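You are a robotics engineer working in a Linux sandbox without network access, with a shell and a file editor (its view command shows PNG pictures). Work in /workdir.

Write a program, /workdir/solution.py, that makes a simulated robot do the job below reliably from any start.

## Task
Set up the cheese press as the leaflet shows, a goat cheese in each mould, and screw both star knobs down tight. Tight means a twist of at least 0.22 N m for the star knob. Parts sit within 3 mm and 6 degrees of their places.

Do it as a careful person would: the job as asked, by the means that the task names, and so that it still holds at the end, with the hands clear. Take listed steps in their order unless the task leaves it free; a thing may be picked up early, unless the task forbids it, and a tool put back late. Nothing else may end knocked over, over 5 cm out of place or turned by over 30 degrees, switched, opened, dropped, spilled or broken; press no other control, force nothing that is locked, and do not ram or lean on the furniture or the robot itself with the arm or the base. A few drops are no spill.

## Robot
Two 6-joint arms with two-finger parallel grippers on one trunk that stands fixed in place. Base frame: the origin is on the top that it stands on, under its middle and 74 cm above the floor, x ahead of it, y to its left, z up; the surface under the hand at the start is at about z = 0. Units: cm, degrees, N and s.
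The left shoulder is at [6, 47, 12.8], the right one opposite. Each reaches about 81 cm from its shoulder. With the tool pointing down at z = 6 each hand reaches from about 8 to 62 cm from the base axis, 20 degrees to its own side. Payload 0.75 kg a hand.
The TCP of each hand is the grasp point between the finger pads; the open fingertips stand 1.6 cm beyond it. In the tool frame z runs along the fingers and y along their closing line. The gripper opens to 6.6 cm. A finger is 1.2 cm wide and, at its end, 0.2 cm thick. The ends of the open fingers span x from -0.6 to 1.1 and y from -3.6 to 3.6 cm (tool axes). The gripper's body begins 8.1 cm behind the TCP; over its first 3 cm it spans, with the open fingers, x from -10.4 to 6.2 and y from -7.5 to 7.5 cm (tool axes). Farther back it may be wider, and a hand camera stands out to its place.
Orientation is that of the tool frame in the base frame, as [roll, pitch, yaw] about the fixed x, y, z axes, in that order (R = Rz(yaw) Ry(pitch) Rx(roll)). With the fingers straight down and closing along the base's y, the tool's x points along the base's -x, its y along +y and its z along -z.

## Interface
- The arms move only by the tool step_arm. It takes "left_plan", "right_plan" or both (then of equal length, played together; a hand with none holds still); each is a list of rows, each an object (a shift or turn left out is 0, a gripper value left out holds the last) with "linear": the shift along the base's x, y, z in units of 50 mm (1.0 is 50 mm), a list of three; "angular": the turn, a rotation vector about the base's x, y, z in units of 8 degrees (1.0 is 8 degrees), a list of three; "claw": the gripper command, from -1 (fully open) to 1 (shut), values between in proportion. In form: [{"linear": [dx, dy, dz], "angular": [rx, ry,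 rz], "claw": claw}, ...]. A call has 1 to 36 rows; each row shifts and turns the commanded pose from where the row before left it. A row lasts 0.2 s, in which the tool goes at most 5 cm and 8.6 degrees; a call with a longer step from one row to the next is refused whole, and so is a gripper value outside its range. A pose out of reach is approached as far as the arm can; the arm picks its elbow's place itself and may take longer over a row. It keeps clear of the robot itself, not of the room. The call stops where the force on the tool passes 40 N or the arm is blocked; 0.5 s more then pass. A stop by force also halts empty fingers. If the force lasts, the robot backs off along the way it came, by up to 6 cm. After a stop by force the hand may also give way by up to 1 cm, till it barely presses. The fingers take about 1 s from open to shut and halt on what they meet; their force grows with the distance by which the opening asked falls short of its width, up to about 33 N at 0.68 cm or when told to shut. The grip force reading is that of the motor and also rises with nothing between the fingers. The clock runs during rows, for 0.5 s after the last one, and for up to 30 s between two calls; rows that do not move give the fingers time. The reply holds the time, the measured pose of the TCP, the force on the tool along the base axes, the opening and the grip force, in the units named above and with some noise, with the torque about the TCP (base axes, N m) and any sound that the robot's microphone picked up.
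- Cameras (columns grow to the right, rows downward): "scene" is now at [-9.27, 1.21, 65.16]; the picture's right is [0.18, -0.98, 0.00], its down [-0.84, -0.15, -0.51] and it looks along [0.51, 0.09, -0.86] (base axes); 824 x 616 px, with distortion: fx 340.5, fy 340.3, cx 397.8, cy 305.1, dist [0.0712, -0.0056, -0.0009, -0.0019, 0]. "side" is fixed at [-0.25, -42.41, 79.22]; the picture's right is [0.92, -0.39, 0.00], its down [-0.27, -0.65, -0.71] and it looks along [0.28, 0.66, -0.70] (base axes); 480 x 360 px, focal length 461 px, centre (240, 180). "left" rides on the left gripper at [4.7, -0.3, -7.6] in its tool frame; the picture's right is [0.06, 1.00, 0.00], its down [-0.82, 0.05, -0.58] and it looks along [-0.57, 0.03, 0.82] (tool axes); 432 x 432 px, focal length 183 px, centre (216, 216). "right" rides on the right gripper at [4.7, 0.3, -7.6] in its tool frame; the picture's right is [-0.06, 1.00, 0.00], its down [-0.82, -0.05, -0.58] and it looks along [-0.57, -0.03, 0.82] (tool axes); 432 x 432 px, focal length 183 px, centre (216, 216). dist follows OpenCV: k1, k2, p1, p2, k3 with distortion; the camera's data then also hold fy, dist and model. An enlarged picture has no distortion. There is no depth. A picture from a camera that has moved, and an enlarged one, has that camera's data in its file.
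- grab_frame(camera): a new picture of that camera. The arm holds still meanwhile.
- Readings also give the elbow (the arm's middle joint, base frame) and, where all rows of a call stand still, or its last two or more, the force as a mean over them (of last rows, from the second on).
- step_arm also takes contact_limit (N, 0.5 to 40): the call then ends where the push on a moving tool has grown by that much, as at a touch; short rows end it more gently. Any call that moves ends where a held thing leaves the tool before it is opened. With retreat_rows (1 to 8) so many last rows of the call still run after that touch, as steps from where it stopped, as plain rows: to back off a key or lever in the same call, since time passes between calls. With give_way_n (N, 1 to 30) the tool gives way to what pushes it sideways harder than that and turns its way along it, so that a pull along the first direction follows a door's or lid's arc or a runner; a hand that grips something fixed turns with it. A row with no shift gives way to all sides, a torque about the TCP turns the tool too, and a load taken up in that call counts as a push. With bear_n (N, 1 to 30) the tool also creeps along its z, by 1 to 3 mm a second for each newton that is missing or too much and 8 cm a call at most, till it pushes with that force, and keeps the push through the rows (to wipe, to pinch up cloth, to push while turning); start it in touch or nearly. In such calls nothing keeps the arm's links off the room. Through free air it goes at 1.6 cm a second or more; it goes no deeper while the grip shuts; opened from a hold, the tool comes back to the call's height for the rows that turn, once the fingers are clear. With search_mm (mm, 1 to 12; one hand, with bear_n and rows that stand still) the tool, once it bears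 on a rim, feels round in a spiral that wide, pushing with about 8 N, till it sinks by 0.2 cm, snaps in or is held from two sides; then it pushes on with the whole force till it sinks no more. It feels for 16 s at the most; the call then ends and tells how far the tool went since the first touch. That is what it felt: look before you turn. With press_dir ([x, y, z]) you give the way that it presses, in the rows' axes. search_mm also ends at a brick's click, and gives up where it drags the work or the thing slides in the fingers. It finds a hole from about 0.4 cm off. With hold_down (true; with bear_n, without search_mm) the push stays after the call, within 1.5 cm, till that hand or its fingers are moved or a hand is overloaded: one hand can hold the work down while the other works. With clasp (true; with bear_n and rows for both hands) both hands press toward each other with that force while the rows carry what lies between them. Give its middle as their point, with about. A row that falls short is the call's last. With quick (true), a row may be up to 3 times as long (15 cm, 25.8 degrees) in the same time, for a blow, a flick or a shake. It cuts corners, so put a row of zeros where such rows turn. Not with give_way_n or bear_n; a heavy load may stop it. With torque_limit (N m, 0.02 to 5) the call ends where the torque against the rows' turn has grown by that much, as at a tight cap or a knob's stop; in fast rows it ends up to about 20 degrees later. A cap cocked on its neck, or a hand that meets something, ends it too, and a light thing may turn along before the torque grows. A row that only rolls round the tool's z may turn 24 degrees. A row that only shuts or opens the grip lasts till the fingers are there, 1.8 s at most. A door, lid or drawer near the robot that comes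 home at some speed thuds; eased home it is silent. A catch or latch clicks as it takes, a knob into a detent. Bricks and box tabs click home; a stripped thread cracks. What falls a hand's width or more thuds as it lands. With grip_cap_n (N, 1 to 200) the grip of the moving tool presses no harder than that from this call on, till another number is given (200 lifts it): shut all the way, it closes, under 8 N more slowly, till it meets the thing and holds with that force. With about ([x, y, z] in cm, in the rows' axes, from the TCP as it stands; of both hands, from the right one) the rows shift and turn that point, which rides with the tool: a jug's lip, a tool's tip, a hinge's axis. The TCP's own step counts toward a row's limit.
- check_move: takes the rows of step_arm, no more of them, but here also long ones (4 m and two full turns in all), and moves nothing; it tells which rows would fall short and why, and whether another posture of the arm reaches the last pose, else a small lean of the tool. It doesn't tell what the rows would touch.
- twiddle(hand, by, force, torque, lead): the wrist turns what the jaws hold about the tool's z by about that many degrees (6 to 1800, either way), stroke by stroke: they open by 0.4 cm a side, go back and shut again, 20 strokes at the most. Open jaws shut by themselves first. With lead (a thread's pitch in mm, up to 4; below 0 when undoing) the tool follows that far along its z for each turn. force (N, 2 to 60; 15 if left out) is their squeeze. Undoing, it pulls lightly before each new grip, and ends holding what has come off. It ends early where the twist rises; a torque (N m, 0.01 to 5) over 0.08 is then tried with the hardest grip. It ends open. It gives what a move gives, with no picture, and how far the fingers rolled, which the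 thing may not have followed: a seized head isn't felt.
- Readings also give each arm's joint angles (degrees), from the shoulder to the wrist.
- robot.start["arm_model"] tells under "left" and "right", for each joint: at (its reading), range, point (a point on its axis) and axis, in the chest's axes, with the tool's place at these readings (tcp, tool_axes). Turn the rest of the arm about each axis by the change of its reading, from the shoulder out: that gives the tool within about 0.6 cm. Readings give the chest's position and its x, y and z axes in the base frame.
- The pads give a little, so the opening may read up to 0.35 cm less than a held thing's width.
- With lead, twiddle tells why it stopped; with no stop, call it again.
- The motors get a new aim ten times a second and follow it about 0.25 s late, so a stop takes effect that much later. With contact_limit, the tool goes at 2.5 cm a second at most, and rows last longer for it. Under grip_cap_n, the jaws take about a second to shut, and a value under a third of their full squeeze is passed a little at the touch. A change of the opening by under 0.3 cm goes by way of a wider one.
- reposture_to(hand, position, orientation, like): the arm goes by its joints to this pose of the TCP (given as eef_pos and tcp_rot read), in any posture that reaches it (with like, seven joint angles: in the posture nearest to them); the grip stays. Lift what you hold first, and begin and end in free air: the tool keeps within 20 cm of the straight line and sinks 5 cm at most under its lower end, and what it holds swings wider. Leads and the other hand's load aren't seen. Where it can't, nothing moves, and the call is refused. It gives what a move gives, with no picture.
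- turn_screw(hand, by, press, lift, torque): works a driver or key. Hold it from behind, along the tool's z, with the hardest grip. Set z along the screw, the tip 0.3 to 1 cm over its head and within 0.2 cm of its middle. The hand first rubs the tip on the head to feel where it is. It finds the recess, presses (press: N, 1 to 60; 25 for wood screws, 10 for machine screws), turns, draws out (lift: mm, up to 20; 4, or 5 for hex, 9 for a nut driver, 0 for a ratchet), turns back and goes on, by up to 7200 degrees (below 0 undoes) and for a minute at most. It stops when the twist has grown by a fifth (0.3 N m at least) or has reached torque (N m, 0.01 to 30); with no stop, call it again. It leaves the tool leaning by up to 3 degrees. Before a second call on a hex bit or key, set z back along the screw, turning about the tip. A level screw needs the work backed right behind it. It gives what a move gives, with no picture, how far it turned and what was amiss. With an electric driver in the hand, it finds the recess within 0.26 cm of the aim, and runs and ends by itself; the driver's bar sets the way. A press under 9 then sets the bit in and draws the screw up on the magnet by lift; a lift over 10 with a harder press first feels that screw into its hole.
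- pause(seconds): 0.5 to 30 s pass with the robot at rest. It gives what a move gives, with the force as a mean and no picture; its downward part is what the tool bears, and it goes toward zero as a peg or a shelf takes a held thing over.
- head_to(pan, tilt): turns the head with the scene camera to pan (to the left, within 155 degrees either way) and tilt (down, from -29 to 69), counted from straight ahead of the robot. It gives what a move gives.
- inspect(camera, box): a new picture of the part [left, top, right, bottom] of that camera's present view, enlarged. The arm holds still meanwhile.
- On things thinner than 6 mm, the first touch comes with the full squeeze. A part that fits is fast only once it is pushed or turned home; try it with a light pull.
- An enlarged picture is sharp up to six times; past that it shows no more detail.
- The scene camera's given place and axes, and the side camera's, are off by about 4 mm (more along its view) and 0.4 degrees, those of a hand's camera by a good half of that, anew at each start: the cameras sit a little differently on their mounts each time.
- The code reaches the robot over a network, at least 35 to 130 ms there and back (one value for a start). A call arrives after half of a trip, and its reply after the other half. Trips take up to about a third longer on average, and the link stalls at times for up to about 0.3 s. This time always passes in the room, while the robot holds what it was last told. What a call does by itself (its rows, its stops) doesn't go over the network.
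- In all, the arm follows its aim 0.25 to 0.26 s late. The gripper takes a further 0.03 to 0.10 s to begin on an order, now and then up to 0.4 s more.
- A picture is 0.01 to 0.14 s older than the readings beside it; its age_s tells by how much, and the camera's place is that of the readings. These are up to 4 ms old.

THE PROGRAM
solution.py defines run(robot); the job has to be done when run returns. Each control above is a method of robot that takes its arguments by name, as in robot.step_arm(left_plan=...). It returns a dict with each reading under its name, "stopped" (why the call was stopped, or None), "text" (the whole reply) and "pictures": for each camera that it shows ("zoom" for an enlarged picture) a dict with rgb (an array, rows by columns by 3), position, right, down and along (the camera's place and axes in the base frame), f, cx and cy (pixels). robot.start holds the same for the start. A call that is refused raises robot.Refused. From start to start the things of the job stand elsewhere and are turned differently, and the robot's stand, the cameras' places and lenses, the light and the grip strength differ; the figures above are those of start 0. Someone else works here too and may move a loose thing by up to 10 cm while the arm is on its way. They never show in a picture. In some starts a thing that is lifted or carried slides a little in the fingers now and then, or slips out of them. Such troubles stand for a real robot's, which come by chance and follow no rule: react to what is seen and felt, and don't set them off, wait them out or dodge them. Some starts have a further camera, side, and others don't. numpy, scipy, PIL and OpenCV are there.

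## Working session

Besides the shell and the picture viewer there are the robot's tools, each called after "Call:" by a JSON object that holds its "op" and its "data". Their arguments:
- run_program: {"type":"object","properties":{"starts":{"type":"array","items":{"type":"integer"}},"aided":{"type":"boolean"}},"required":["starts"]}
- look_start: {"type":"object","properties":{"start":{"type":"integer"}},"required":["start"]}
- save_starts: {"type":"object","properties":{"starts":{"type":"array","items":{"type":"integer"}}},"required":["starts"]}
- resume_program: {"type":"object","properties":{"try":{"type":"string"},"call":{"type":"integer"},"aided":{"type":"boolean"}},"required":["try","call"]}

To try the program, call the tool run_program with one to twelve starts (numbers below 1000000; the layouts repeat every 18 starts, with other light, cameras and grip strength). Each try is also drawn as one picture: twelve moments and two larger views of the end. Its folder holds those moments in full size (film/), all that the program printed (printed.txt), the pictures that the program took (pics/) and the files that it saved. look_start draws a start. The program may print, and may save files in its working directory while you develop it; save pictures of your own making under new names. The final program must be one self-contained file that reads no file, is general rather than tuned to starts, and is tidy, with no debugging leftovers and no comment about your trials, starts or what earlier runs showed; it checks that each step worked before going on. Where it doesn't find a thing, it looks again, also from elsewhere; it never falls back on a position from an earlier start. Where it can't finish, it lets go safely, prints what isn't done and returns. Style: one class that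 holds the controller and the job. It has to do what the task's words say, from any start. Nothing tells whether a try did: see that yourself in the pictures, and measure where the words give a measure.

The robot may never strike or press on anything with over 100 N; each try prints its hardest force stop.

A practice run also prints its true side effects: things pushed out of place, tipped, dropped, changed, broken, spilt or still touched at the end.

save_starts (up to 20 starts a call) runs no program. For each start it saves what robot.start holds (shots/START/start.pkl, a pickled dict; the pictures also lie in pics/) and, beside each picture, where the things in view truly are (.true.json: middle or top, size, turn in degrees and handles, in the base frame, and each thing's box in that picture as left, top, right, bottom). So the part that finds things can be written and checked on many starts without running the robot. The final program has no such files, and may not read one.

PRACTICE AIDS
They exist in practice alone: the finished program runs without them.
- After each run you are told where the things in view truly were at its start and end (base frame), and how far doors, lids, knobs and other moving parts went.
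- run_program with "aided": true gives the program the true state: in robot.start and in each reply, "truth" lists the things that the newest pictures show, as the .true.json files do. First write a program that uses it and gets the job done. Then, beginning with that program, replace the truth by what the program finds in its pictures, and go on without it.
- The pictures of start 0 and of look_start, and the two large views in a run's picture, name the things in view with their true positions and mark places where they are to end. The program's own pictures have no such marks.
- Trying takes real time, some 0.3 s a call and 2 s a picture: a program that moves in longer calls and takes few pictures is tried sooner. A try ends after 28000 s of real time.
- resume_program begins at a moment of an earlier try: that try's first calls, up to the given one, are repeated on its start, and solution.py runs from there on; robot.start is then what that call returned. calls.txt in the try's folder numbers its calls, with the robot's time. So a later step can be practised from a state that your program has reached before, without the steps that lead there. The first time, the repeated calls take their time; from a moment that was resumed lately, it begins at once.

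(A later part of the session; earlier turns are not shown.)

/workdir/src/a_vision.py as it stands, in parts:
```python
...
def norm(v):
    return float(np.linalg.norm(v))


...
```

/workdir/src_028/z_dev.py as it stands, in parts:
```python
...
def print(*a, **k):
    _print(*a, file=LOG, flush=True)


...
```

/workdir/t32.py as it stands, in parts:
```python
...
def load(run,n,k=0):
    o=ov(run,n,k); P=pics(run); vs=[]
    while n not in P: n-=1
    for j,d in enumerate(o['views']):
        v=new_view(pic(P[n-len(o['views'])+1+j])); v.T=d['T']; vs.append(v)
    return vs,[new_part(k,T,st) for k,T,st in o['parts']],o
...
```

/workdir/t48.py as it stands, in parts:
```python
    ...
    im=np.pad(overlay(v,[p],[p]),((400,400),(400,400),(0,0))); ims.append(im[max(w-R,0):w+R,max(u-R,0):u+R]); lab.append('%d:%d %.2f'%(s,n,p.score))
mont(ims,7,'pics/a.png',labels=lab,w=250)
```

Call:
{"op": "run_program", "data": {"starts": [200,201,202,203,204,205,206,207,208,209,210,211]}}

```text
start 200: the program ran to its end; ended at 1283 s after 1204 calls; force stops 0; side effects: none; picture: runs/028_start200/film.png
truly, at the start (base frame, cm): press base middle [17.2, 5.8, 9.4], turned -80.0 degrees; drain plate middle [33.3, -4.4, 1.5], turned -85.0 degrees; cheese mould middle [15.6, 30.3, 2.8], turned -112.0 degrees; goat cheese middle [26.9, 35.2, 3.1], turned -87.0 degrees; follower middle [20.3, 46.5, 2.0], turned -92.0 degrees; cheese mould middle [28.0, 26.6, 2.8], turned -90.0 degrees; goat cheese middle [34.9, 35.7, 3.1], turned -87.0 degrees; follower middle [30.2, 47.5, 2.0], turned -96.0 degrees; cheese mould middle [37.6, 26.1, 2.8], turned -86.0 degrees; goat cheese middle [42.9, 36.1, 3.1], turned -87.0 degrees; follower middle [37.4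, 47.7, 2.0], turned -67.0 degrees; press bar middle [46.2, 5.4, 0.8], turned -89.0 degrees; spring collar middle [40.8, -9.3, 0.4], turned -109.0 degrees; spring collar middle [40.7, 3.2, 0.4], turned -69.0 degrees; spring middle [37.9, 14.8, 1.8], turned -103.0 degrees; spring collar middle [40.9, -3.5, 0.4], turned -90.0 degrees
truly, at the end (base frame, cm): press base middle [17.0, 5.6, 9.4], turned -83.0 degrees; drain plate middle [16.9, 5.7, 3.8], turned -82.0 degrees; cheese mould middle [15.9, 12.3, 5.5], turned -106.0 degrees; goat cheese middle [15.9, 12.4, 5.0], turned -110.0 degrees; follower middle [17.7, -0.8, 8.9], turned 169.0 degrees; cheese mould middle [16.8, 5.8, 5.5], turned -157.0 degrees; goat cheese middle [17.7, -0.9, 5.0], turned -141.0 degrees; follower middle [15.9, 12.3, 8.9], turned -149.0 degrees; cheese mould middle [17.7, -0.8, 5.5], turned -142.0 degrees; goat cheese middle [16.8, 5.8, 5.0], turned -156.0 degrees; follower middle [16.7, 5.8, 8.9], turned -150.0 degrees; press bar middle [17.0, 5.6, 11.7], turned -83.0 degrees; spring collar middle [18.8, -7.8, 12.9], turned -87.0 degrees; spring collar middle [15.2, 18.9, 17.3], turned -90.0 degrees; spring middle [18.7, -7.8, 15.1], turned -74.0 degrees; spring collar middle [18.8, -7.8, 17.3], turned -37.0 degrees
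Trouble: the spring is not where it was.

start 201: the program ran to its end; ended at 1240 s after 1149 calls; force stops 0; side effects: none; picture: runs/028_start201/film.png
truly, at the start (base frame, cm): press base middle [17.5, 4.7, 9.4], turned -108.0 degrees; drain plate middle [33.5, 0.4, 1.5], turned -87.0 degrees; cheese mould middle [18.3, 26.1, 2.8], turned -88.0 degrees; goat cheese middle [20.5, 36.0, 3.1], turned -90.0 degrees; follower middle [20.0, 45.3, 2.0], turned -52.0 degrees; cheese mould middle [26.3, 27.0, 2.8], turned -85.0 degrees; goat cheese middle [28.5, 36.0, 3.1], turned -90.0 degrees; follower middle [30.0, 47.2, 2.0], turned -87.0 degrees; cheese mould middle [36.3, 26.1, 2.8], turned -96.0 degrees; goat cheese middle [36.5, 36.0, 3.1], turned -90.0 degrees; follower middle [39.5, 49.0, 2.0], turned -112.0 degrees; press bar middle [46.8, 1.9, 0.8], turned -90.0 degrees; spring collar middle [37.3, -15.2, 0.4], turned -95.0 degrees; spring collar middle [41.4, 3.4, 0.4], turned -99.0 degrees; spring middle [40.3, 15.4, 1.8], turned -86.0 degrees; spring collar middle [41.1, -2.6, 0.4], turned -104.0 degrees
truly, at the end (base frame, cm): press base middle [16.9, 4.7, 9.4], turned -106.0 degrees; drain plate middle [16.9, 4.6, 3.9], turned -105.0 degrees; cheese mould middle [18.8, 11.1, 5.5], turned -135.0 degrees; goat cheese middle [15.1, -1.8, 5.0], turned -132.0 degrees; follower middle [18.8, 11.0, 8.9], turned -112.0 degrees; cheese mould middle [16.9, 4.7, 5.5], turned -131.0 degrees; goat cheese middle [18.7, 11.1, 5.0], turned -135.0 degrees; follower middle [15.2, -1.8, 8.9], turned 153.0 degrees; cheese mould middle [15.1, -1.8, 5.5], turned -127.0 degrees; goat cheese middle [17.0, 4.8, 5.0], turned -152.0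 degrees; follower middle [16.9, 4.7, 8.9], turned 174.0 degrees; press bar middle [16.9, 4.6, 11.7], turned -106.0 degrees; spring collar middle [13.4, -8.3, 12.9], turned -66.0 degrees; spring collar middle [20.5, 17.8, 17.3], turned -86.0 degrees; spring middle [13.4, -8.3, 15.1], turned -81.0 degrees; spring collar middle [13.3, -8.4, 17.3], turned -53.0 degrees
Trouble: the cheese is not where it was.

start 202: the program ran to its end; ended at 1310 s after 1312 calls; force stops 0; side effects: none; picture: runs/028_start202/film.png
truly, at the start (base frame, cm): press base middle [17.6, 2.6, 9.4], turned -87.0 degrees; drain plate middle [30.7, -5.6, 1.5], turned -88.0 degrees; cheese mould middle [17.7, 23.5, 2.8], turned -83.0 degrees; goat cheese middle [18.0, 35.8, 3.1], turned -91.0 degrees; follower middle [20.8, 48.4, 2.0], turned -82.0 degrees; cheese mould middle [28.9, 26.3, 2.8], turned -83.0 degrees; goat cheese middle [26.0, 35.7, 3.1], turned -91.0 degrees; follower middle [28.6, 44.8, 2.0], turned -118.0 degrees; cheese mould middle [36.5, 26.6, 2.8], turned -90.0 degrees; goat cheese middle [34.0, 35.5, 3.1], turned -91.0 degrees; follower middle [40.2, 45.2, 2.0], turned -82.0 degrees; press bar middle [46.7, 4.1, 0.8], turned -89.0 degrees; spring collar middle [38.7, -12.9, 0.4], turned -113.0 degrees; spring collar middle [39.4, 1.5, 0.4], turned -110.0 degrees; spring middle [37.2, 17.8, 1.8], turned -102.0 degrees; spring collar middle [41.2, -6.3, 0.4], turned -98.0 degrees
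truly, at the end (base frame, cm): press base middle [18.3, 2.7, 9.4], turned -87.0 degrees; drain plate middle [18.3, 2.8, 3.9], turned -86.0 degrees; cheese mould middle [17.9, 9.4, 5.5], turned -5.0 degrees; goat cheese middle [18.1, 2.9, 5.0], turned -118.0 degrees; follower middle [17.9, 9.5, 8.9], turned -137.0 degrees; cheese mould middle [18.7, -3.7, 5.5], turned -80.0 degrees; goat cheese middle [18.7, -3.5, 5.0], turned -127.0 degrees; follower middle [18.2, 2.8, 8.9], turned 170.0 degrees; cheese mould middle [18.2, 2.8, 5.5], turned -117.0 degrees; goat cheese middle [17.9, 9.5, 5.0], turned -135.0 degrees; follower middle [18.7, -3.7, 8.9], turned -152.0 degrees; press bar middle [18.3, 2.8, 11.7], turned -87.0 degrees; spring collar middle [19.1, -10.7, 12.9], turned -63.0 degrees; spring collar middle [17.4, 16.2, 17.3], turned -139.0 degrees; spring middle [17.4, 16.2, 15.1], turned -140.0 degrees; spring collar middle [19.1, -10.8, 17.3], turned -67.0 degrees
Trouble: the mould is not where it was.
Trouble: the bar has turned in the fingers.

start 203: the program ran to its end; ended at 1182 s after 1203 calls; force stops 0; side effects: none; picture: runs/028_start203/film.png
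truly, at the start (base frame, cm): press base middle [19.4, 1.6, 9.4], turned -83.0 degrees; drain plate middle [33.5, -1.3, 1.5], turned -88.0 degrees; cheese mould middle [17.0, 25.5, 2.8], turned -123.0 degrees; goat cheese middle [20.5, 36.0, 3.1], turned -90.0 degrees; follower middle [22.0, 46.2, 2.0], turned -89.0 degrees; cheese mould middle [28.4, 27.0, 2.8], turned -77.0 degrees; goat cheese middle [28.5, 36.0, 3.1], turned -90.0 degrees; follower middle [29.7, 45.6, 2.0], turned -88.0 degrees; cheese mould middle [35.8, 22.5, 2.8], turned -88.0 degrees; goat cheese middle [36.5, 36.0, 3.1], turned -90.0 degrees; follower middle [46.9, 42.8, 2.0], turned -88.0 degrees; press bar middle [46.0, -2.2, 0.8], turned -89.0 degrees; spring collar middle [34.1, -20.5, 0.4], turned -120.0 degrees; spring collar middle [40.8, 3.3, 0.4], turned -90.0 degrees; spring middle [39.5, 12.7, 1.8], turned -98.0 degrees; spring collar middle [40.6, -3.5, 0.4], turned -94.0 degrees
truly, at the end (base frame, cm): press base middle [18.9, 2.1, 9.4], turned -85.0 degrees; drain plate middle [19.0, 2.0, 3.8], turned -85.0 degrees; cheese mould middle [18.3, 8.5, 5.5], turned -133.0 degrees; goat cheese middle [18.4, 8.7, 5.0], turned -103.0 degrees; follower middle [19.0, 2.0, 8.9], turned -158.0 degrees; cheese mould middle [19.5, -4.5, 5.5], turned -72.0 degrees; goat cheese middle [19.4, -4.6, 5.0], turned -128.0 degrees; follower middle [19.5, -4.5, 8.9], turned -159.0 degrees; cheese mould middle [19.0, 2.0, 5.5], turned -97.0 degrees; goat cheese middle [18.9, 2.0, 5.0], turned -132.0 degrees; follower middle [18.3, 8.6, 8.9], turned -143.0 degrees; press bar middle [18.9, 2.0, 11.7], turned -85.0 degrees; spring collar middle [20.2, -11.4, 12.9], turned -58.0 degrees; spring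 collar middle [17.7, 15.6, 17.3], turned -131.0 degrees; spring middle [17.8, 15.5, 15.1], turned -138.0 degrees; spring collar middle [20.1, -11.4, 17.3], turned -113.0 degrees

start 204: the program ran to its end; ended at 1234 s after 1191 calls; force stops 0; side effects: none; picture: runs/028_start204/film.png
truly, at the start (base frame, cm): press base middle [17.4, 5.9, 9.4], turned -89.0 degrees; drain plate middle [32.9, 2.3, 1.5], turned -100.0 degrees; cheese mould middle [18.2, 26.3, 2.8], turned -87.0 degrees; goat cheese middle [20.6, 35.2, 3.1], turned -88.0 degrees; follower middle [19.4, 44.6, 2.0], turned -109.0 degrees; cheese mould middle [29.2, 26.1, 2.8], turned -84.0 degrees; goat cheese middle [28.6, 35.4, 3.1], turned -88.0 degrees; follower middle [28.5, 45.4, 2.0], turned -113.0 degrees; cheese mould middle [36.5, 26.6, 2.8], turned -90.0 degrees; goat cheese middle [36.6, 35.6, 3.1], turned -88.0 degrees; follower middle [47.6, 41.1, 2.0], turned -103.0 degrees; press bar middle [46.1, -0.6, 0.8], turned -90.0 degrees; spring collar middle [34.5, -20.8, 0.4], turned -65.0 degrees; spring collar middle [40.9, 2.5, 0.4], turned -90.0 degrees; spring middle [40.5, 15.4, 1.8], turned -94.0 degrees; spring collar middle [40.8, -5.4, 0.4], turned -88.0 degrees
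truly, at the end (base frame, cm): press base middle [18.1, 6.1, 9.4], turned -90.0 degrees; drain plate middle [18.2, 6.1, 3.9], turned -90.0 degrees; cheese mould middle [18.3, 12.6, 5.5], turned -80.0 degrees; goat cheese middle [18.3, 12.7, 5.0], turned -100.0 degrees; follower middle [18.3, 12.7, 8.9], turned -170.0 degrees; cheese mould middle [18.2, 6.2, 5.5], turned -99.0 degrees; goat cheese middle [18.1, -0.5, 5.0], turned -120.0 degrees; follower middle [18.2, -0.6, 8.9], turned 158.0 degrees; cheese mould middle [18.1, -0.5, 5.5], turned -106.0 degrees; goat cheese middle [18.3, 6.3, 5.0], turned -149.0 degrees; follower middle [18.3, 6.2, 8.9], turned -180.0 degrees; press bar middle [18.2, 6.1, 11.7], turned -90.0 degrees; spring collar middle [18.2, -7.4, 12.9], turned -23.0 degrees; spring collar middle [18.1, 19.6, 17.3], turned -106.0 degrees; spring middle [18.2, -7.3, 15.1], turned -130.0 degrees; spring collar middle [18.1, -7.5, 17.3], turned -73.0 degrees
Trouble: the mould is not where it was.

start 205: the program ran to its end; ended at 1281 s after 1282 calls; force stops 0; side effects: none; picture: runs/028_start205/film.png
truly, at the start (base frame, cm): press base middle [18.1, 4.7, 9.4], turned -103.0 degrees; drain plate middle [33.2, 1.6, 1.5], turned -95.0 degrees; cheese mould middle [14.7, 26.8, 2.8], turned -104.0 degrees; goat cheese middle [24.2, 35.5, 3.1], turned -87.0 degrees; follower middle [14.8, 35.8, 2.0], turned -77.0 degrees; cheese mould middle [29.1, 26.3, 2.8], turned -93.0 degrees; goat cheese middle [32.2, 35.9, 3.1], turned -87.0 degrees; follower middle [20.5, 47.0, 2.0], turned -90.0 degrees; cheese mould middle [39.8, 26.3, 2.8], turned -98.0 degrees; goat cheese middle [40.2, 36.4, 3.1], turned -87.0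 degrees; follower middle [36.3, 46.6, 2.0], turned -76.0 degrees; press bar middle [47.0, 4.5, 0.8], turned -90.0 degrees; spring collar middle [39.3, -15.7, 0.4], turned -73.0 degrees; spring collar middle [40.5, 3.2, 0.4], turned -86.0 degrees; spring middle [36.8, 17.4, 1.8], turned -119.0 degrees; spring collar middle [41.5, -6.1, 0.4], turned -78.0 degrees
truly, at the end (base frame, cm): press base middle [18.0, 4.3, 9.4], turned -102.0 degrees; drain plate middle [18.0, 4.4, 3.9], turned -102.0 degrees; cheese mould middle [19.5, 10.8, 5.5], turned -88.0 degrees; goat cheese middle [16.8, -2.0, 5.0], turned -133.0 degrees; follower middle [19.5, 10.8, 8.9], turned -105.0 degrees; cheese mould middle [18.0, 4.3, 5.5], turned -120.0 degrees; goat cheese middle [19.3, 10.9, 5.0], turned -147.0 degrees; follower middle [18.0, 4.4, 8.9], turned -164.0 degrees; cheese mould middle [16.7, -2.1, 5.5], turned -125.0 degrees; goat cheese middle [17.8, 4.2, 5.0], turned -146.0 degrees; follower middle [16.7, -2.0, 8.9], turned -148.0 degrees; press bar middle [17.9, 4.3, 11.7], turned -102.0 degrees; spring collar middle [15.1, -8.9, 12.9], turned -35.0 degrees; spring collar middle [20.8, 17.4, 17.3], turned -80.0 degrees; spring middle [15.1, -9.0, 15.1], turned -126.0 degrees; spring collar middle [15.1, -9.0, 17.3], turned -46.0 degrees
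Trouble: the bar has turned in the fingers.

start 206: the program ran to its end; ended at 1270 s after 1216 calls; force stops 0; side effects: none; picture: runs/028_start206/film.png
truly, at the start (base frame, cm): press base middle [16.9, 3.4, 9.4], turned -74.0 degrees; drain plate middle [33.0, 0.2, 1.5], turned -94.0 degrees; cheese mould middle [16.7, 26.0, 2.8], turned -65.0 degrees; goat cheese middle [19.0, 36.3, 3.1], turned -88.0 degrees; follower middle [20.3, 46.6, 2.0], turned -64.0 degrees; cheese mould middle [25.4, 26.5, 2.8], turned -69.0 degrees; goat cheese middle [27.0, 36.5, 3.1], turned -88.0 degrees; follower middle [28.7, 45.3, 2.0], turned -94.0 degrees; cheese mould middle [34.4, 26.5, 2.8], turned -97.0 degrees; goat cheese middle [35.0, 36.7, 3.1], turned -88.0 degrees; follower middle [37.0, 49.8, 2.0], turned -118.0 degrees; press bar middle [46.5, -0.2, 0.8], turned -91.0 degrees; spring collar middle [29.6, -21.0, 0.4], turned -103.0 degrees; spring collar middle [40.2, 3.6, 0.4], turned -81.0 degrees; spring middle [39.6, 15.5, 1.8], turned -123.0 degrees; spring collar middle [40.7, -1.5, 0.4], turned -90.0 degrees
truly, at the end (base frame, cm): press base middle [17.2, 3.1, 9.4], turned -73.0 degrees; drain plate middle [17.2, 3.2, 3.8], turned -73.0 degrees; cheese mould middle [17.2, 3.3, 5.5], turned -110.0 degrees; goat cheese middle [17.2, 3.5, 5.0], turned -118.0 degrees; follower middle [15.4, 9.6, 8.9], turned -137.0 degrees; cheese mould middle [19.0, -3.1, 5.5], turned -143.0 degrees; goat cheese middle [18.9, -3.0, 5.0], turned -127.0 degrees; follower middle [17.3, 3.3, 8.9], turned -167.0 degrees; cheese mould middle [15.3, 9.6, 5.5], turned -170.0 degrees; goat cheese middle [15.3, 9.6, 5.0], turned 179.0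 degrees; follower middle [19.0, -3.0, 8.9], turned 169.0 degrees; press bar middle [17.2, 3.1, 11.7], turned -73.0 degrees; spring collar middle [21.3, -9.8, 12.9], turned -44.0 degrees; spring collar middle [13.2, 16.0, 17.3], turned -140.0 degrees; spring middle [21.2, -9.8, 15.1], turned -127.0 degrees; spring collar middle [21.3, -9.9, 17.3], turned -110.0 degrees
Trouble: the collar has turned in the fingers.

start 207: the program ran to its end; ended at 1127 s after 1137 calls; force stops 0; side effects: none; picture: runs/028_start207/film.png
truly, at the start (base frame, cm): press base middle [20.5, 5.4, 9.4], turned -95.0 degrees; drain plate middle [33.2, -2.2, 1.5], turned -92.0 degrees; cheese mould middle [8.6, 15.8, 2.8], turned -107.0 degrees; goat cheese middle [19.1, 36.0, 3.1], turned -89.0 degrees; follower middle [19.7, 49.9, 2.0], turned -103.0 degrees; cheese mould middle [26.9, 26.1, 2.8], turned -93.0 degrees; goat cheese middle [27.1, 36.2, 3.1], turned -89.0 degrees; follower middle [28.7, 47.9, 2.0], turned -86.0 degrees; cheese mould middle [35.8, 25.7, 2.8], turned -80.0 degrees; goat cheese middle [35.1, 36.4, 3.1], turned -89.0 degrees; follower middle [46.1, 41.9, 2.0], turned -109.0 degrees; press bar middle [47.0, 0.0, 0.8], turned -93.0 degrees; spring collar middle [37.5, -16.8, 0.4], turned -60.0 degrees; spring collar middle [40.7, 3.8, 0.4], turned -94.0 degrees; spring middle [38.4, 14.2, 1.8], turned -90.0 degrees; spring collar middle [40.1, -1.5, 0.4], turned -84.0 degrees
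truly, at the end (base frame, cm): press base middle [20.4, 5.3, 9.4], turned -96.0 degrees; drain plate middle [20.5, 5.4, 3.8], turned -96.0 degrees; cheese mould middle [19.7, -1.2, 5.5], turned -69.0 degrees; goat cheese middle [21.4, 12.1, 5.0], turned -109.0 degrees; follower middle [21.2, 12.0, 8.9], turned 176.0 degrees; cheese mould middle [21.3, 12.0, 5.5], turned -84.0 degrees; goat cheese middle [19.8, -1.2, 5.0], turned -139.0 degrees; follower middle [19.7, -1.3, 8.9], turned -163.0 degrees; cheese mould middle [20.5, 5.4, 5.5], turned -117.0 degrees; goat cheese middle [20.5, 5.6, 5.0], turned -143.0 degrees; follower middle [20.5, 5.5, 8.9], turned 169.0 degrees; press bar middle [20.4, 5.3, 11.7], turned -96.0 degrees; spring collar middle [19.1, -8.1, 12.9], turned -28.0 degrees; spring collar middle [21.9, 18.8, 17.3], turned -116.0 degrees; spring middle [19.0, -8.2, 15.1], turned -80.0 degrees; spring collar middle [19.0, -8.2, 17.3], turned -62.0 degrees

start 208: the program ran to its end; ended at 1162 s after 1185 calls; force stops 0; side effects: none; picture: runs/028_start208/film.png
truly, at the start (base frame, cm): press base middle [20.0, 4.7, 9.4], turned -98.0 degrees; drain plate middle [34.1, 0.3, 1.5], turned -91.0 degrees; cheese mould middle [16.1, 25.5, 2.8], turned -86.0 degrees; goat cheese middle [21.3, 36.7, 3.1], turned -91.0 degrees; follower middle [10.4, 35.1, 2.0], turned -76.0 degrees; cheese mould middle [26.9, 25.7, 2.8], turned -82.0 degrees; goat cheese middle [29.3, 36.6, 3.1], turned -91.0 degrees; follower middle [28.1, 45.4, 2.0], turned -73.0 degrees; cheese mould middle [35.4, 25.3, 2.8], turned -111.0 degrees; goat cheese middle [37.3, 36.4, 3.1], turned -91.0 degrees; follower middle [37.8, 49.0, 2.0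], turned -118.0 degrees; press bar middle [47.5, 3.3, 0.8], turned -90.0 degrees; spring collar middle [34.9, -20.0, 0.4], turned -82.0 degrees; spring collar middle [42.3, 3.6, 0.4], turned -100.0 degrees; spring middle [43.1, 14.6, 1.8], turned -76.0 degrees; spring collar middle [29.7, -16.1, 0.4], turned -122.0 degrees
truly, at the end (base frame, cm): press base middle [19.4, 4.1, 9.4], turned -98.0 degrees; drain plate middle [19.4, 4.1, 3.9], turned -98.0 degrees; cheese mould middle [19.5, 4.1, 5.5], turned -64.0 degrees; goat cheese middle [18.3, -2.4, 5.0], turned -126.0 degrees; follower middle [20.3, 10.7, 8.9], turned -69.0 degrees; cheese mould middle [20.3, 10.7, 5.5], turned -76.0 degrees; goat cheese middle [20.1, 10.7, 5.0], turned -127.0 degrees; follower middle [18.5, -2.5, 8.9], turned -144.0 degrees; cheese mould middle [18.5, -2.4, 5.5], turned -133.0 degrees; goat cheese middle [19.5, 4.2, 5.0], turned -148.0 degrees; follower middle [19.4, 4.2, 8.9], turned 175.0 degrees; press bar middle [19.4, 4.1, 11.7], turned -98.0 degrees; spring collar middle [17.5, -9.3, 12.9], turned -42.0 degrees; spring collar middle [21.3, 17.5, 12.9], turned -156.0 degrees; spring middle [17.5, -9.4, 15.1], turned -90.0 degrees; spring collar middle [17.5, -9.3, 17.3], turned -84.0 degrees
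Trouble: the plate is not where it was.

start 209: the program ran to its end; ended at 1103 s after 1111 calls; force stops 0; side effects: none; picture: runs/028_start209/film.png
truly, at the start (base frame, cm): press base middle [19.4, 4.1, 9.4], turned -96.0 degrees; drain plate middle [34.5, -4.1, 1.5], turned -91.0 degrees; cheese mould middle [12.8, 25.0, 2.8], turned -87.0 degrees; goat cheese middle [20.0, 36.0, 3.1], turned -92.0 degrees; follower middle [18.6, 47.3, 2.0], turned -121.0 degrees; cheese mould middle [28.8, 25.1, 2.8], turned -83.0 degrees; goat cheese middle [28.0, 35.7, 3.1], turned -92.0 degrees; follower middle [30.1, 47.8, 2.0], turned -91.0 degrees; cheese mould middle [36.8, 24.9, 2.8], turned -106.0 degrees; goat cheese middle [36.0, 35.5, 3.1], turned -92.0 degrees; follower middle [45.4, 39.7, 2.0], turned -77.0 degrees; press bar middle [47.0, 4.5, 0.8], turned -90.0 degrees; spring collar middle [27.9, -22.7, 0.4], turned -98.0 degrees; spring collar middle [42.0, 2.9, 0.4], turned -93.0 degrees; spring middle [36.2, 15.0, 1.8], turned -99.0 degrees; spring collar middle [42.0, -2.1, 0.4], turned -74.0 degrees
truly, at the end (base frame, cm): press base middle [18.9, 3.7, 9.4], turned -97.0 degrees; drain plate middle [18.8, 3.8, 3.8], turned -97.0 degrees; cheese mould middle [18.8, 3.8, 5.5], turned -79.0 degrees; goat cheese middle [19.6, 10.3, 5.0], turned -124.0 degrees; follower middle [19.6, 10.3, 8.9], turned 173.0 degrees; cheese mould middle [18.1, -2.7, 5.5], turned -89.0 degrees; goat cheese middle [18.0, -2.6, 5.0], turned -138.0 degrees; follower middle [18.2, -2.7, 8.9], turned -171.0 degrees; cheese mould middle [19.5, 10.3, 5.5], turned -142.0 degrees; goat cheese middle [18.8, 3.9, 5.0], turned -146.0 degrees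; follower middle [18.7, 3.8, 8.9], turned -159.0 degrees; press bar middle [18.9, 3.7, 11.7], turned -97.0 degrees; spring collar middle [17.3, -9.8, 12.9], turned -74.0 degrees; spring collar middle [20.6, 17.1, 17.3], turned -126.0 degrees; spring middle [20.5, 17.1, 15.1], turned -135.0 degrees; spring collar middle [17.3, -9.7, 17.3], turned -80.0 degrees

start 210: the program ran to its end; ended at 1198 s after 1145 calls; force stops 0; side effects: none; picture: runs/028_start210/film.png
truly, at the start (base frame, cm): press base middle [21.7, 2.9, 9.4], turned -94.0 degrees; drain plate middle [34.2, -0.4, 1.5], turned -88.0 degrees; cheese mould middle [6.1, 15.6, 2.8], turned -127.0 degrees; goat cheese middle [24.9, 35.5, 3.1], turned -91.0 degrees; follower middle [19.9, 49.3, 2.0], turned -98.0 degrees; cheese mould middle [29.0, 24.9, 2.8], turned -76.0 degrees; goat cheese middle [32.9, 35.4, 3.1], turned -91.0 degrees; follower middle [27.4, 44.7, 2.0], turned -71.0 degrees; cheese mould middle [37.7, 26.4, 2.8], turned -83.0 degrees; goat cheese middle [40.9, 35.2, 3.1], turned -91.0 degrees; follower middle [41.4, 46.9, 2.0], turned -115.0 degrees; press bar middle [45.9, 3.8, 0.8], turned -90.0 degrees; spring collar middle [37.7, -14.7, 0.4], turned -81.0 degrees; spring collar middle [40.8, 3.8, 0.4], turned -90.0 degrees; spring middle [40.8, 13.7, 1.8], turned -91.0 degrees; spring collar middle [40.7, -1.2, 0.4], turned -92.0 degrees
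truly, at the end (base frame, cm): press base middle [21.1, 3.2, 9.4], turned -92.0 degrees; drain plate middle [21.1, 3.2, 3.8], turned -93.0 degrees; cheese mould middle [20.7, -3.3, 5.5], turned -86.0 degrees; goat cheese middle [20.7, -3.4, 5.0], turned -134.0 degrees; follower middle [21.4, 9.9, 8.9], turned -175.0 degrees; cheese mould middle [21.1, 3.3, 5.5], turned -93.0 degrees; goat cheese middle [21.5, 9.8, 5.0], turned -119.0 degrees; follower middle [21.1, 3.2, 8.9], turned -163.0 degrees; cheese mould middle [21.4, 9.8, 5.5], turned -115.0 degrees; goat cheese middle [21.0, 3.4, 5.0], turned -140.0 degrees; follower middle [20.8, -3.3, 8.9], turned 167.0 degrees; press bar middle [21.1, 3.2, 11.7], turned -92.0 degrees; spring collar middle [20.6, -10.3, 12.9], turned -23.0 degrees; spring collar middle [21.7, 16.7, 17.3], turned -93.0 degrees; spring middle [20.5, -10.4, 15.1], turned -108.0 degrees; spring collar middle [20.6, -10.4, 17.3], turned -99.0 degrees
Trouble: the collar is not where it was.

start 211: the program ran to its end; ended at 1253 s after 1241 calls; force stops 0; side effects: none; picture: runs/028_start211/film.png
truly, at the start (base frame, cm): press base middle [17.8, 5.7, 9.4], turned -94.0 degrees; drain plate middle [31.1, -4.6, 1.5], turned -84.0 degrees; cheese mould middle [14.5, 27.6, 2.8], turned -93.0 degrees; goat cheese middle [21.7, 36.6, 3.1], turned -91.0 degrees; follower middle [19.1, 49.1, 2.0], turned -125.0 degrees; cheese mould middle [23.7, 26.4, 2.8], turned -92.0 degrees; goat cheese middle [29.7, 36.4, 3.1], turned -91.0 degrees; follower middle [30.0, 46.7, 2.0], turned -87.0 degrees; cheese mould middle [35.6, 25.2, 2.8], turned -92.0 degrees; goat cheese middle [37.7, 36.2, 3.1], turned -91.0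 degrees; follower middle [38.9, 46.2, 2.0], turned -74.0 degrees; press bar middle [47.0, 4.5, 0.8], turned -90.0 degrees; spring collar middle [41.4, -11.9, 0.4], turned -93.0 degrees; spring collar middle [39.6, 1.5, 0.4], turned -97.0 degrees; spring middle [31.1, 11.7, 1.8], turned -114.0 degrees; spring collar middle [41.6, -3.9, 0.4], turned -83.0 degrees
truly, at the end (base frame, cm): press base middle [18.1, 5.7, 9.4], turned -94.0 degrees; drain plate middle [18.1, 5.8, 3.9], turned -94.0 degrees; cheese mould middle [18.5, 12.5, 5.5], turned -127.0 degrees; goat cheese middle [17.8, -0.6, 5.0], turned -153.0 degrees; follower middle [18.5, 12.5, 8.9], turned 160.0 degrees; cheese mould middle [18.2, 5.9, 5.5], turned -79.0 degrees; goat cheese middle [18.2, 6.0, 5.0], turned -136.0 degrees; follower middle [17.6, -0.6, 8.9], turned -152.0 degrees; cheese mould middle [17.6, -0.7, 5.5], turned -111.0 degrees; goat cheese middle [18.4, 12.4, 5.0], turned -166.0 degrees; follower middle [18.2, 5.9, 8.9], turned -148.0 degrees; press bar middle [18.1, 5.8, 11.7], turned -94.0 degrees; spring collar middle [17.2, -7.7, 12.9], turned -51.0 degrees; spring collar middle [19.0, 19.3, 17.3], turned -114.0 degrees; spring middle [19.0, 19.3, 15.1], turned -119.0 degrees; spring collar middle [17.2, -7.8, 17.3], turned -70.0 degrees
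Trouble: the cheese has slipped out of the fingers.
Trouble: the follower is not where it was.
```

```bash
cd /workdir; cat > end028.txt <<'E'
200 press base middle [17.0, 5.6, 9.4], turned -83.0 degrees; drain plate middle [16.9, 5.7, 3.8], turned -82.0 degrees; cheese mould middle [15.9, 12.3, 5.5], turned -106.0 degrees; goat cheese middle [15.9, 12.4, 5.0], turned -110.0 degrees; follower middle [17.7, -0.8, 8.9], turned 169.0 degrees; cheese mould middle [16.8, 5.8, 5.5], turned -157.0 degrees; goat cheese middle [17.7, -0.9, 5.0], turned -141.0 degrees; follower middle [15.9, 12.3, 8.9], turned -149.0 degrees; cheese mould middle [17.7, -0.8, 5.5], turned -142.0 degrees; goat cheese middle [16.8, 5.8, 5.0], turned -156.0 degrees; follower middle [16.7, 5.8, 8.9], turned -150.0 degrees; press bar middle [17.0, 5.6, 11.7], turned -83.0 degrees; spring collar middle [18.8, -7.8, 12.9], turned -87.0 degrees; spring collar middle [15.2, 18.9, 17.3], turned -90.0 degrees; spring middle [18.7, -7.8, 15.1], turned -74.0 degrees; spring collar middle [18.8, -7.8, 17.3], turned -37.0 degrees
201 press base middle [16.9, 4.7, 9.4], turned -106.0 degrees; drain plate middle [16.9, 4.6, 3.9], turned -105.0 degrees; cheese mould middle [18.8, 11.1, 5.5], turned -135.0 degrees; goat cheese middle [15.1, -1.8, 5.0], turned -132.0 degrees; follower middle [18.8, 11.0, 8.9], turned -112.0 degrees; cheese mould middle [16.9, 4.7, 5.5], turned -131.0 degrees; goat cheese middle [18.7, 11.1, 5.0], turned -135.0 degrees; follower middle [15.2, -1.8, 8.9], turned 153.0 degrees; cheese mould middle [15.1, -1.8, 5.5], turned -127.0 degrees; goat cheese middle [17.0, 4.8, 5.0], turned -152.0 degrees; follower middle [16.9, 4.7, 8.9], turned 174.0 degrees; press bar middle [16.9, 4.6, 11.7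], turned -106.0 degrees; spring collar middle [13.4, -8.3, 12.9], turned -66.0 degrees; spring collar middle [20.5, 17.8, 17.3], turned -86.0 degrees; spring middle [13.4, -8.3, 15.1], turned -81.0 degrees; spring collar middle [13.3, -8.4, 17.3], turned -53.0 degrees
202 press base middle [18.3, 2.7, 9.4], turned -87.0 degrees; drain plate middle [18.3, 2.8, 3.9], turned -86.0 degrees; cheese mould middle [17.9, 9.4, 5.5], turned -5.0 degrees; goat cheese middle [18.1, 2.9, 5.0], turned -118.0 degrees; follower middle [17.9, 9.5, 8.9], turned -137.0 degrees; cheese mould middle [18.7, -3.7, 5.5], turned -80.0 degrees; goat cheese middle [18.7, -3.5, 5.0], turned -127.0 degrees; follower middle [18.2, 2.8, 8.9], turned 170.0 degrees; cheese mould middle [18.2, 2.8, 5.5], turned -117.0 degrees; goat cheese middle [17.9, 9.5, 5.0], turned -135.0 degrees; follower middle [18.7, -3.7, 8.9], turned -152.0 degrees; press bar middle [18.3, 2.8, 11.7], turned -87.0 degrees; spring collar middle [19.1, -10.7, 12.9], turned -63.0 degrees; spring collar middle [17.4, 16.2, 17.3], turned -139.0 degrees; spring middle [17.4, 16.2, 15.1], turned -140.0 degrees; spring collar middle [19.1, -10.8, 17.3], turned -67.0 degrees
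203 press base middle [18.9, 2.1, 9.4], turned -85.0 degrees; drain plate middle [19.0, 2.0, 3.8], turned -85.0 degrees; cheese mould middle [18.3, 8.5, 5.5], turned -133.0 degrees; goat cheese middle [18.4, 8.7, 5.0], turned -103.0 degrees; follower middle [19.0, 2.0, 8.9], turned -158.0 degrees; cheese mould middle [19.5, -4.5, 5.5], turned -72.0 degrees; goat cheese middle [19.4, -4.6, 5.0], turned -128.0 degrees; follower middle [19.5, -4.5, 8.9], turned -159.0 degrees; cheese mould middle [19.0, 2.0, 5.5], turned -97.0 degrees; goat cheese middle [18.9, 2.0, 5.0], turned -132.0 degrees; follower middle [18.3, 8.6, 8.9], turned -143.0 degrees; press bar middle [18.9, 2.0, 11.7], turned -85.0 degrees; spring collar middle [20.2, -11.4, 12.9], turned -58.0 degrees; spring collar middle [17.7, 15.6, 17.3], turned -131.0 degrees; spring middle [17.8, 15.5, 15.1], turned -138.0 degrees; spring collar middle [20.1, -11.4, 17.3], turned -113.0 degrees
204 press base middle [18.1, 6.1, 9.4], turned -90.0 degrees; drain plate middle [18.2, 6.1, 3.9], turned -90.0 degrees; cheese mould middle [18.3, 12.6, 5.5], turned -80.0 degrees; goat cheese middle [18.3, 12.7, 5.0], turned -100.0 degrees; follower middle [18.3, 12.7, 8.9], turned -170.0 degrees; cheese mould middle [18.2, 6.2, 5.5], turned -99.0 degrees; goat cheese middle [18.1, -0.5, 5.0], turned -120.0 degrees; follower middle [18.2, -0.6, 8.9], turned 158.0 degrees; cheese mould middle [18.1, -0.5, 5.5], turned -106.0 degrees; goat cheese middle [18.3, 6.3, 5.0], turned -149.0 degrees; follower middle [18.3, 6.2, 8.9], turned -180.0 degrees; press bar middle [18.2, 6.1, 11.7], turned -90.0 degrees; spring collar middle [18.2, -7.4, 12.9], turned -23.0 degrees; spring collar middle [18.1, 19.6, 17.3], turned -106.0 degrees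; spring middle [18.2, -7.3, 15.1], turned -130.0 degrees; spring collar middle [18.1, -7.5, 17.3], turned -73.0 degrees
205 press base middle [18.0, 4.3, 9.4], turned -102.0 degrees; drain plate middle [18.0, 4.4, 3.9], turned -102.0 degrees; cheese mould middle [19.5, 10.8, 5.5], turned -88.0 degrees; goat cheese middle [16.8, -2.0, 5.0], turned -133.0 degrees; follower middle [19.5, 10.8, 8.9], turned -105.0 degrees; cheese mould middle [18.0, 4.3, 5.5], turned -120.0 degrees; goat cheese middle [19.3, 10.9, 5.0], turned -147.0 degrees; follower middle [18.0, 4.4, 8.9], turned -164.0 degrees; cheese mould middle [16.7, -2.1, 5.5], turned -125.0 degrees; goat cheese middle [17.8, 4.2, 5.0], turned -146.0 degrees; follower middle [16.7, -2.0, 8.9], turned -148.0 degrees; press bar middle [17.9, 4.3, 11.7], turned -102.0 degrees; spring collar middle [15.1, -8.9, 12.9], turned -35.0 degrees; spring collar middle [20.8, 17.4, 17.3], turned -80.0 degrees; spring middle [15.1, -9.0, 15.1], turned -126.0 degrees; spring collar middle [15.1, -9.0, 17.3], turned -46.0 degrees
206 press base middle [17.2, 3.1, 9.4], turned -73.0 degrees; drain plate middle [17.2, 3.2, 3.8], turned -73.0 degrees; cheese mould middle [17.2, 3.3, 5.5], turned -110.0 degrees; goat cheese middle [17.2, 3.5, 5.0], turned -118.0 degrees; follower middle [15.4, 9.6, 8.9], turned -137.0 degrees; cheese mould middle [19.0, -3.1, 5.5], turned -143.0 degrees; goat cheese middle [18.9, -3.0, 5.0], turned -127.0 degrees; follower middle [17.3, 3.3, 8.9], turned -167.0 degrees; cheese mould middle [15.3, 9.6, 5.5], turned -170.0 degrees; goat cheese middle [15.3, 9.6, 5.0], turned 179.0 degrees; follower middle [19.0, -3.0, 8.9], turned 169.0 degrees; press bar middle [17.2, 3.1, 11.7], turned -73.0 degrees;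 spring collar middle [21.3, -9.8, 12.9], turned -44.0 degrees; spring collar middle [13.2, 16.0, 17.3], turned -140.0 degrees; spring middle [21.2, -9.8, 15.1], turned -127.0 degrees; spring collar middle [21.3, -9.9, 17.3], turned -110.0 degrees
207 press base middle [20.4, 5.3, 9.4], turned -96.0 degrees; drain plate middle [20.5, 5.4, 3.8], turned -96.0 degrees; cheese mould middle [19.7, -1.2, 5.5], turned -69.0 degrees; goat cheese middle [21.4, 12.1, 5.0], turned -109.0 degrees; follower middle [21.2, 12.0, 8.9], turned 176.0 degrees; cheese mould middle [21.3, 12.0, 5.5], turned -84.0 degrees; goat cheese middle [19.8, -1.2, 5.0], turned -139.0 degrees; follower middle [19.7, -1.3, 8.9], turned -163.0 degrees; cheese mould middle [20.5, 5.4, 5.5], turned -117.0 degrees; goat cheese middle [20.5, 5.6, 5.0], turned -143.0 degrees; follower middle [20.5, 5.5, 8.9], turned 169.0 degrees; press bar middle [20.4, 5.3, 11.7], turned -96.0 degrees; spring collar middle [19.1, -8.1, 12.9], turned -28.0 degrees; spring collar middle [21.9, 18.8, 17.3], turned -116.0 degrees; spring middle [19.0, -8.2, 15.1], turned -80.0 degrees; spring collar middle [19.0, -8.2, 17.3], turned -62.0 degrees
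208 press base middle [19.4, 4.1, 9.4], turned -98.0 degrees; drain plate middle [19.4, 4.1, 3.9], turned -98.0 degrees; cheese mould middle [19.5, 4.1, 5.5], turned -64.0 degrees; goat cheese middle [18.3, -2.4, 5.0], turned -126.0 degrees; follower middle [20.3, 10.7, 8.9], turned -69.0 degrees; cheese mould middle [20.3, 10.7, 5.5], turned -76.0 degrees; goat cheese middle [20.1, 10.7, 5.0], turned -127.0 degrees; follower middle [18.5, -2.5, 8.9], turned -144.0 degrees; cheese mould middle [18.5, -2.4, 5.5], turned -133.0 degrees; goat cheese middle [19.5, 4.2, 5.0], turned -148.0 degrees; follower middle [19.4, 4.2, 8.9], turned 175.0 degrees; press bar middle [19.4, 4.1, 11.7], turned -98.0 degrees; spring collar middle [17.5, -9.3, 12.9], turned -42.0 degrees; spring collar middle [21.3, 17.5, 12.9], turned -156.0 degrees; spring middle [17.5, -9.4, 15.1], turned -90.0 degrees; spring collar middle [17.5, -9.3, 17.3], turned -84.0 degrees
209 press base middle [18.9, 3.7, 9.4], turned -97.0 degrees; drain plate middle [18.8, 3.8, 3.8], turned -97.0 degrees; cheese mould middle [18.8, 3.8, 5.5], turned -79.0 degrees; goat cheese middle [19.6, 10.3, 5.0], turned -124.0 degrees; follower middle [19.6, 10.3, 8.9], turned 173.0 degrees; cheese mould middle [18.1, -2.7, 5.5], turned -89.0 degrees; goat cheese middle [18.0, -2.6, 5.0], turned -138.0 degrees; follower middle [18.2, -2.7, 8.9], turned -171.0 degrees; cheese mould middle [19.5, 10.3, 5.5], turned -142.0 degrees; goat cheese middle [18.8, 3.9, 5.0], turned -146.0 degrees; follower middle [18.7, 3.8, 8.9], turned -159.0 degrees; press bar middle [18.9, 3.7, 11.7], turned -97.0 degrees; spring collar middle [17.3, -9.8, 12.9], turned -74.0 degrees; spring collar middle [20.6, 17.1, 17.3], turned -126.0 degrees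; spring middle [20.5, 17.1, 15.1], turned -135.0 degrees; spring collar middle [17.3, -9.7, 17.3], turned -80.0 degrees
210 press base middle [21.1, 3.2, 9.4], turned -92.0 degrees; drain plate middle [21.1, 3.2, 3.8], turned -93.0 degrees; cheese mould middle [20.7, -3.3, 5.5], turned -86.0 degrees; goat cheese middle [20.7, -3.4, 5.0], turned -134.0 degrees; follower middle [21.4, 9.9, 8.9], turned -175.0 degrees; cheese mould middle [21.1, 3.3, 5.5], turned -93.0 degrees; goat cheese middle [21.5, 9.8, 5.0], turned -119.0 degrees; follower middle [21.1, 3.2, 8.9], turned -163.0 degrees; cheese mould middle [21.4, 9.8, 5.5], turned -115.0 degrees; goat cheese middle [21.0, 3.4, 5.0], turned -140.0 degrees; follower middle [20.8, -3.3, 8.9], turned 167.0 degrees; press bar middle [21.1, 3.2, 11.7], turned -92.0 degrees; spring collar middle [20.6, -10.3, 12.9], turned -23.0 degrees; spring collar middle [21.7, 16.7, 17.3], turned -93.0 degrees; spring middle [20.5, -10.4, 15.1], turned -108.0 degrees; spring collar middle [20.6, -10.4, 17.3], turned -99.0 degrees
211 press base middle [18.1, 5.7, 9.4], turned -94.0 degrees; drain plate middle [18.1, 5.8, 3.9], turned -94.0 degrees; cheese mould middle [18.5, 12.5, 5.5], turned -127.0 degrees; goat cheese middle [17.8, -0.6, 5.0], turned -153.0 degrees; follower middle [18.5, 12.5, 8.9], turned 160.0 degrees; cheese mould middle [18.2, 5.9, 5.5], turned -79.0 degrees; goat cheese middle [18.2, 6.0, 5.0], turned -136.0 degrees; follower middle [17.6, -0.6, 8.9], turned -152.0 degrees; cheese mould middle [17.6, -0.7, 5.5], turned -111.0 degrees; goat cheese middle [18.4, 12.4, 5.0], turned -166.0 degrees; follower middle [18.2, 5.9, 8.9], turned -148.0 degrees; press bar middle [18.1, 5.8, 11.7], turned -94.0 degrees; spring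 collar middle [17.2, -7.7, 12.9], turned -51.0 degrees; spring collar middle [19.0, 19.3, 17.3], turned -114.0 degrees; spring middle [19.0, 19.3, 15.1], turned -119.0 degrees; spring collar middle [17.2, -7.8, 17.3], turned -70.0 degrees
E
cat > t50.py <<'E'
import re,sys,numpy as np
np.set_printoptions(precision=2,suppress=True,linewidth=200)
from collections import defaultdict
A=defaultdict(list)
for l in open(sys.argv[1]):
    s=l.split()[0]
    P=[(m[0].strip().split()[-1],np.array(eval(m[1])),float(m[2])) for m in re.findall(r'([a-z ]+) middle (\[[^]]*\]), turned (-?[\d.]+)',l)]
    # base frame from the base, the bar and what sits on the rods
    rod=[p for k,p,_ in P if k in('collar','spring')]
    L=np.mean([p[:2] for p in rod if p[1]>P[0][1][1]],0);R=np.mean([p[:2] for p in rod if p[1]<P[0][1][1]],0)
    u=(L-R)/np.linalg.norm(L-R);v=np.array([u[1],-u[0]])
    c=np.mean([P[0][1][:2],P[0][1][:2],(L+R)/2,[p for k,p,_ in P if k=='bar'][0][:2]],0)
    out=[];loc={}
    for kind in('plate','mould','cheese','follower'):
        for k,p,_ in P:
            if k==kind:
                a=np.array([(p[:2]-c)@u,(p[:2]-c)@v]);i=int(round(a[0]/6.6));a[0]-=6.6*i;loc[kind,i]=a
                A[kind,i].append(a)
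                if kind!='plate':
                    par=loc['plate',0] if kind=='mould' else loc['mould',i]
                    A[kind+'-parent',i].append(a-par)
    print(s,' '.join('%s %s'%(k[:3],' '.join('%.2f'%np.linalg.norm(loc[k,i]) for i in(1,0,-1) if (k,i) in loc)) for k in('plate','mould','cheese','follower')))
for k,v in sorted(A.items()): v=np.array(v);print(k,'mean',v.mean(0),'sd',v.std(0),'max %.2f'%np.linalg.norm(v,axis=1).max())
E
python3 t50.py end028.txt
```

```text
200 pla 0.15 mou 0.28 0.29 0.23 che 0.35 0.29 0.18 fol 0.28 0.36 0.23
201 pla 0.08 mou 0.16 0.02 0.14 che 0.07 0.15 0.14 fol 0.16 0.02 0.12
202 pla 0.07 mou 0.09 0.11 0.16 che 0.18 0.25 0.36 fol 0.18 0.11 0.16
203 pla 0.11 mou 0.15 0.11 0.01 che 0.09 0.07 0.14 fol 0.05 0.11 0.01
204 pla 0.07 mou 0.21 0.12 0.05 che 0.18 0.26 0.05 fol 0.18 0.19 0.11
205 pla 0.13 mou 0.16 0.04 0.15 che 0.18 0.18 0.29 fol 0.16 0.13 0.22
206 pla 0.10 mou 0.21 0.20 0.20 che 0.21 0.40 0.34 fol 0.26 0.22 0.27
207 pla 0.13 mou 0.23 0.13 0.06 che 0.37 0.31 0.10 fol 0.16 0.21 0.05
208 pla 0.00 mou 0.07 0.10 0.05 che 0.24 0.14 0.18 fol 0.07 0.10 0.07
209 pla 0.15 mou 0.21 0.15 0.16 che 0.11 0.23 0.28 fol 0.11 0.23 0.18
210 pla 0.01 mou 0.02 0.11 0.17 che 0.12 0.23 0.13 fol 0.12 0.01 0.11
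211 pla 0.06 mou 0.18 0.19 0.15 che 0.16 0.28 0.28 fol 0.18 0.19 0.25
('cheese', -1) mean [ 0.11 -0.05] sd [0.15 0.12] max 0.36
('cheese', 0) mean [ 0.17 -0.02] sd [0.14 0.12] max 0.40
('cheese', 1) mean [0.11 0.01] sd [0.09 0.15] max 0.37
('cheese-parent', -1) mean [ 0.03 -0.01] sd [0.1 0.1] max 0.22
('cheese-parent', 0) mean [ 0.08 -0.02] sd [0.09 0.08] max 0.22
('cheese-parent', 1) mean [ 0.04 -0.01] sd [0.08 0.11] max 0.22
('follower', -1) mean [ 0.08 -0.01] sd [0.13 0.07] max 0.27
('follower', 0) mean [ 0.1 -0. ] sd [0.09 0.13] max 0.36
('follower', 1) mean [0.09 0.03] sd [0.08 0.12] max 0.28
('follower-parent', -1) mean [0.   0.04] sd [0.07 0.05] max 0.14
('follower-parent', 0) mean [ 0.01 -0.01] sd [0.05 0.06] max 0.14
('follower-parent', 1) mean [0.02 0.01] sd [0.06 0.05] max 0.10
('mould', -1) mean [ 0.08 -0.04] sd [0.09 0.07] max 0.23
('mould', 0) mean [0.09 0.01] sd [0.08 0.08] max 0.29
('mould', 1) mean [0.07 0.02] sd [0.1  0.13] max 0.28
('mould-parent', -1) mean [ 0.03 -0.05] sd [0.05 0.08] max 0.17
('mould-parent', 0) mean [0.04 0.  ] sd [0.06 0.06] max 0.14
('mould-parent', 1) mean [0.03 0.01] sd [0.08 0.09] max 0.21
('plate', 0) mean [0.04 0.01] sd [0.07 0.06] max 0.15
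```

```bash
cd /workdir; ls runs/028_start200 runs/028_start200/film; ls runs/028_start200/pics | tail -8; tail -12 runs/028_start200/calls.txt
```

```text
runs/028_start200:
calls.txt
film
film.png
pics
printed.txt
solution.py

runs/028_start200/film:
00_0s.png
01_43s.png
02_78s.png
03_132s.png
04_190s.png
05_304s.png
06_427s.png
07_625s.png
08_740s.png
09_909s.png
10_1075s.png
11_1283s.png
985_zoom.json
985_zoom.png
990_zoom.json
990_zoom.png
992_zoom.json
992_zoom.png
993_zoom.json
993_zoom.png
1193 1252.2 s step_arm
1194 1253.1 s step_arm
1195 1254.9 s step_arm
1196 1257.2 s step_arm
1197 1258.3 s step_arm
1198 1259.3 s step_arm
1199 1262.0 s pause
1200 1263.2 s step_arm
1201 1264.5 s step_arm
1202 1271.1 s step_arm
1203 1279.0 s step_arm
1204 1282.9 s step_arm
```

```bash
cd /workdir; python3 - <<'E'
import cv2,numpy as np
ims=[]
for s in range(200,212):
    im=cv2.imread(sorted(__import__('glob').glob(f'runs/028_start{s}/film/11_*.png'))[0])
    h,w=im.shape[:2]
    c=im[int(h*.40):int(h*.72),int(w*.35):int(w*.70)]
    c=cv2.resize(c,(480,330),interpolation=cv2.INTER_CUBIC); cv2.putText(c,str(s),(5,20),0,.7,(255,255,255),2); ims.append(c)
print(h,w)
cv2.imwrite('pics/a.png',np.vstack([np.hstack(ims[i:i+4]) for i in (0,4,8)]))
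E
head -c 700 shots/3/pics/*scene.true.json; ls runs | sed 's/_start.*//' | uniq -c | tr '\n' ' '; python3 - <<'E'
import glob,pickle,sys
sys.path.insert(0,'/workdir')
for r in sorted({d.split('/')[1][:3] for d in glob.glob('runs/*')}):
    n=0;tot=0
    for d in glob.glob(f'runs/{r}_*'):
        fs=sorted(glob.glob(d+'/ov/*.pkl'))
        if fs:
            tot+=1
            try: n+=bool(pickle.load(open(fs[-1],'rb')).get('truth'))
            except Exception as e: pass
    print(r,n,tot,end=' | ')
E
```

```text
400 640
{"time_s": 0.0, "things": [{"name": "press base", "centre": [17.5, 4.7, 9.4], "size": [32.0, 11.0, 18.7], "yaw": -108.0, "tilt": 0, "foot_top_z": [0.0, 18.7], "box": [326, 283, 523, 459]}, {"name": "drain plate", "centre": [33.5, 0.4, 1.5], "size": [22.0, 6.2, 3.0], "yaw": -87.0, "tilt": 0, "foot_top_z": [0.0, 3.0], "box": [401, 286, 520, 333]}, {"name": "cheese mould", "centre": [18.3, 26.1, 2.8], "size": [5.2, 5.2, 5.6], "yaw": -88.0, "tilt": 0, "foot_top_z": [0.0, 5.6], "box": [285, 322, 321, 363]}, {"name": "goat cheese", "centre": [20.5, 36.0, 3.1], "size": [4.3, 4.3, 3.8], "yaw": -90.0, "tilt": 0, "foot_top_z": [1.2, 5.0], "box": [241, 305, 271, 335]}, {"name": "follower", "centre": [2      1 002       1 003       2 004       6 005       3 006       3 008       2 009       2 010       1 011       1 012       1 013       6 014      12 015       4 016       1 017      12 018      12 019       6 020      12 021      12 022       1 023      12 024      12 025      12 026      12 027      12 028 002 0 0 | 003 0 0 | 004 0 0 | 005 0 0 | 006 0 0 | 008 0 0 | 009 2 2 | 010 2 2 | 011 1 1 | 012 0 0 | 013 0 0 | 014 6 6 | 015 12 12 | 016 0 0 | 017 1 1 | 018 0 12 | 019 0 12 | 020 0 6 | 021 0 12 | 022 0 12 | 023 0 1 | 024 0 12 | 025 0 12 | 026 0 12 | 027 0 12 |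 028 0 0 | 
```

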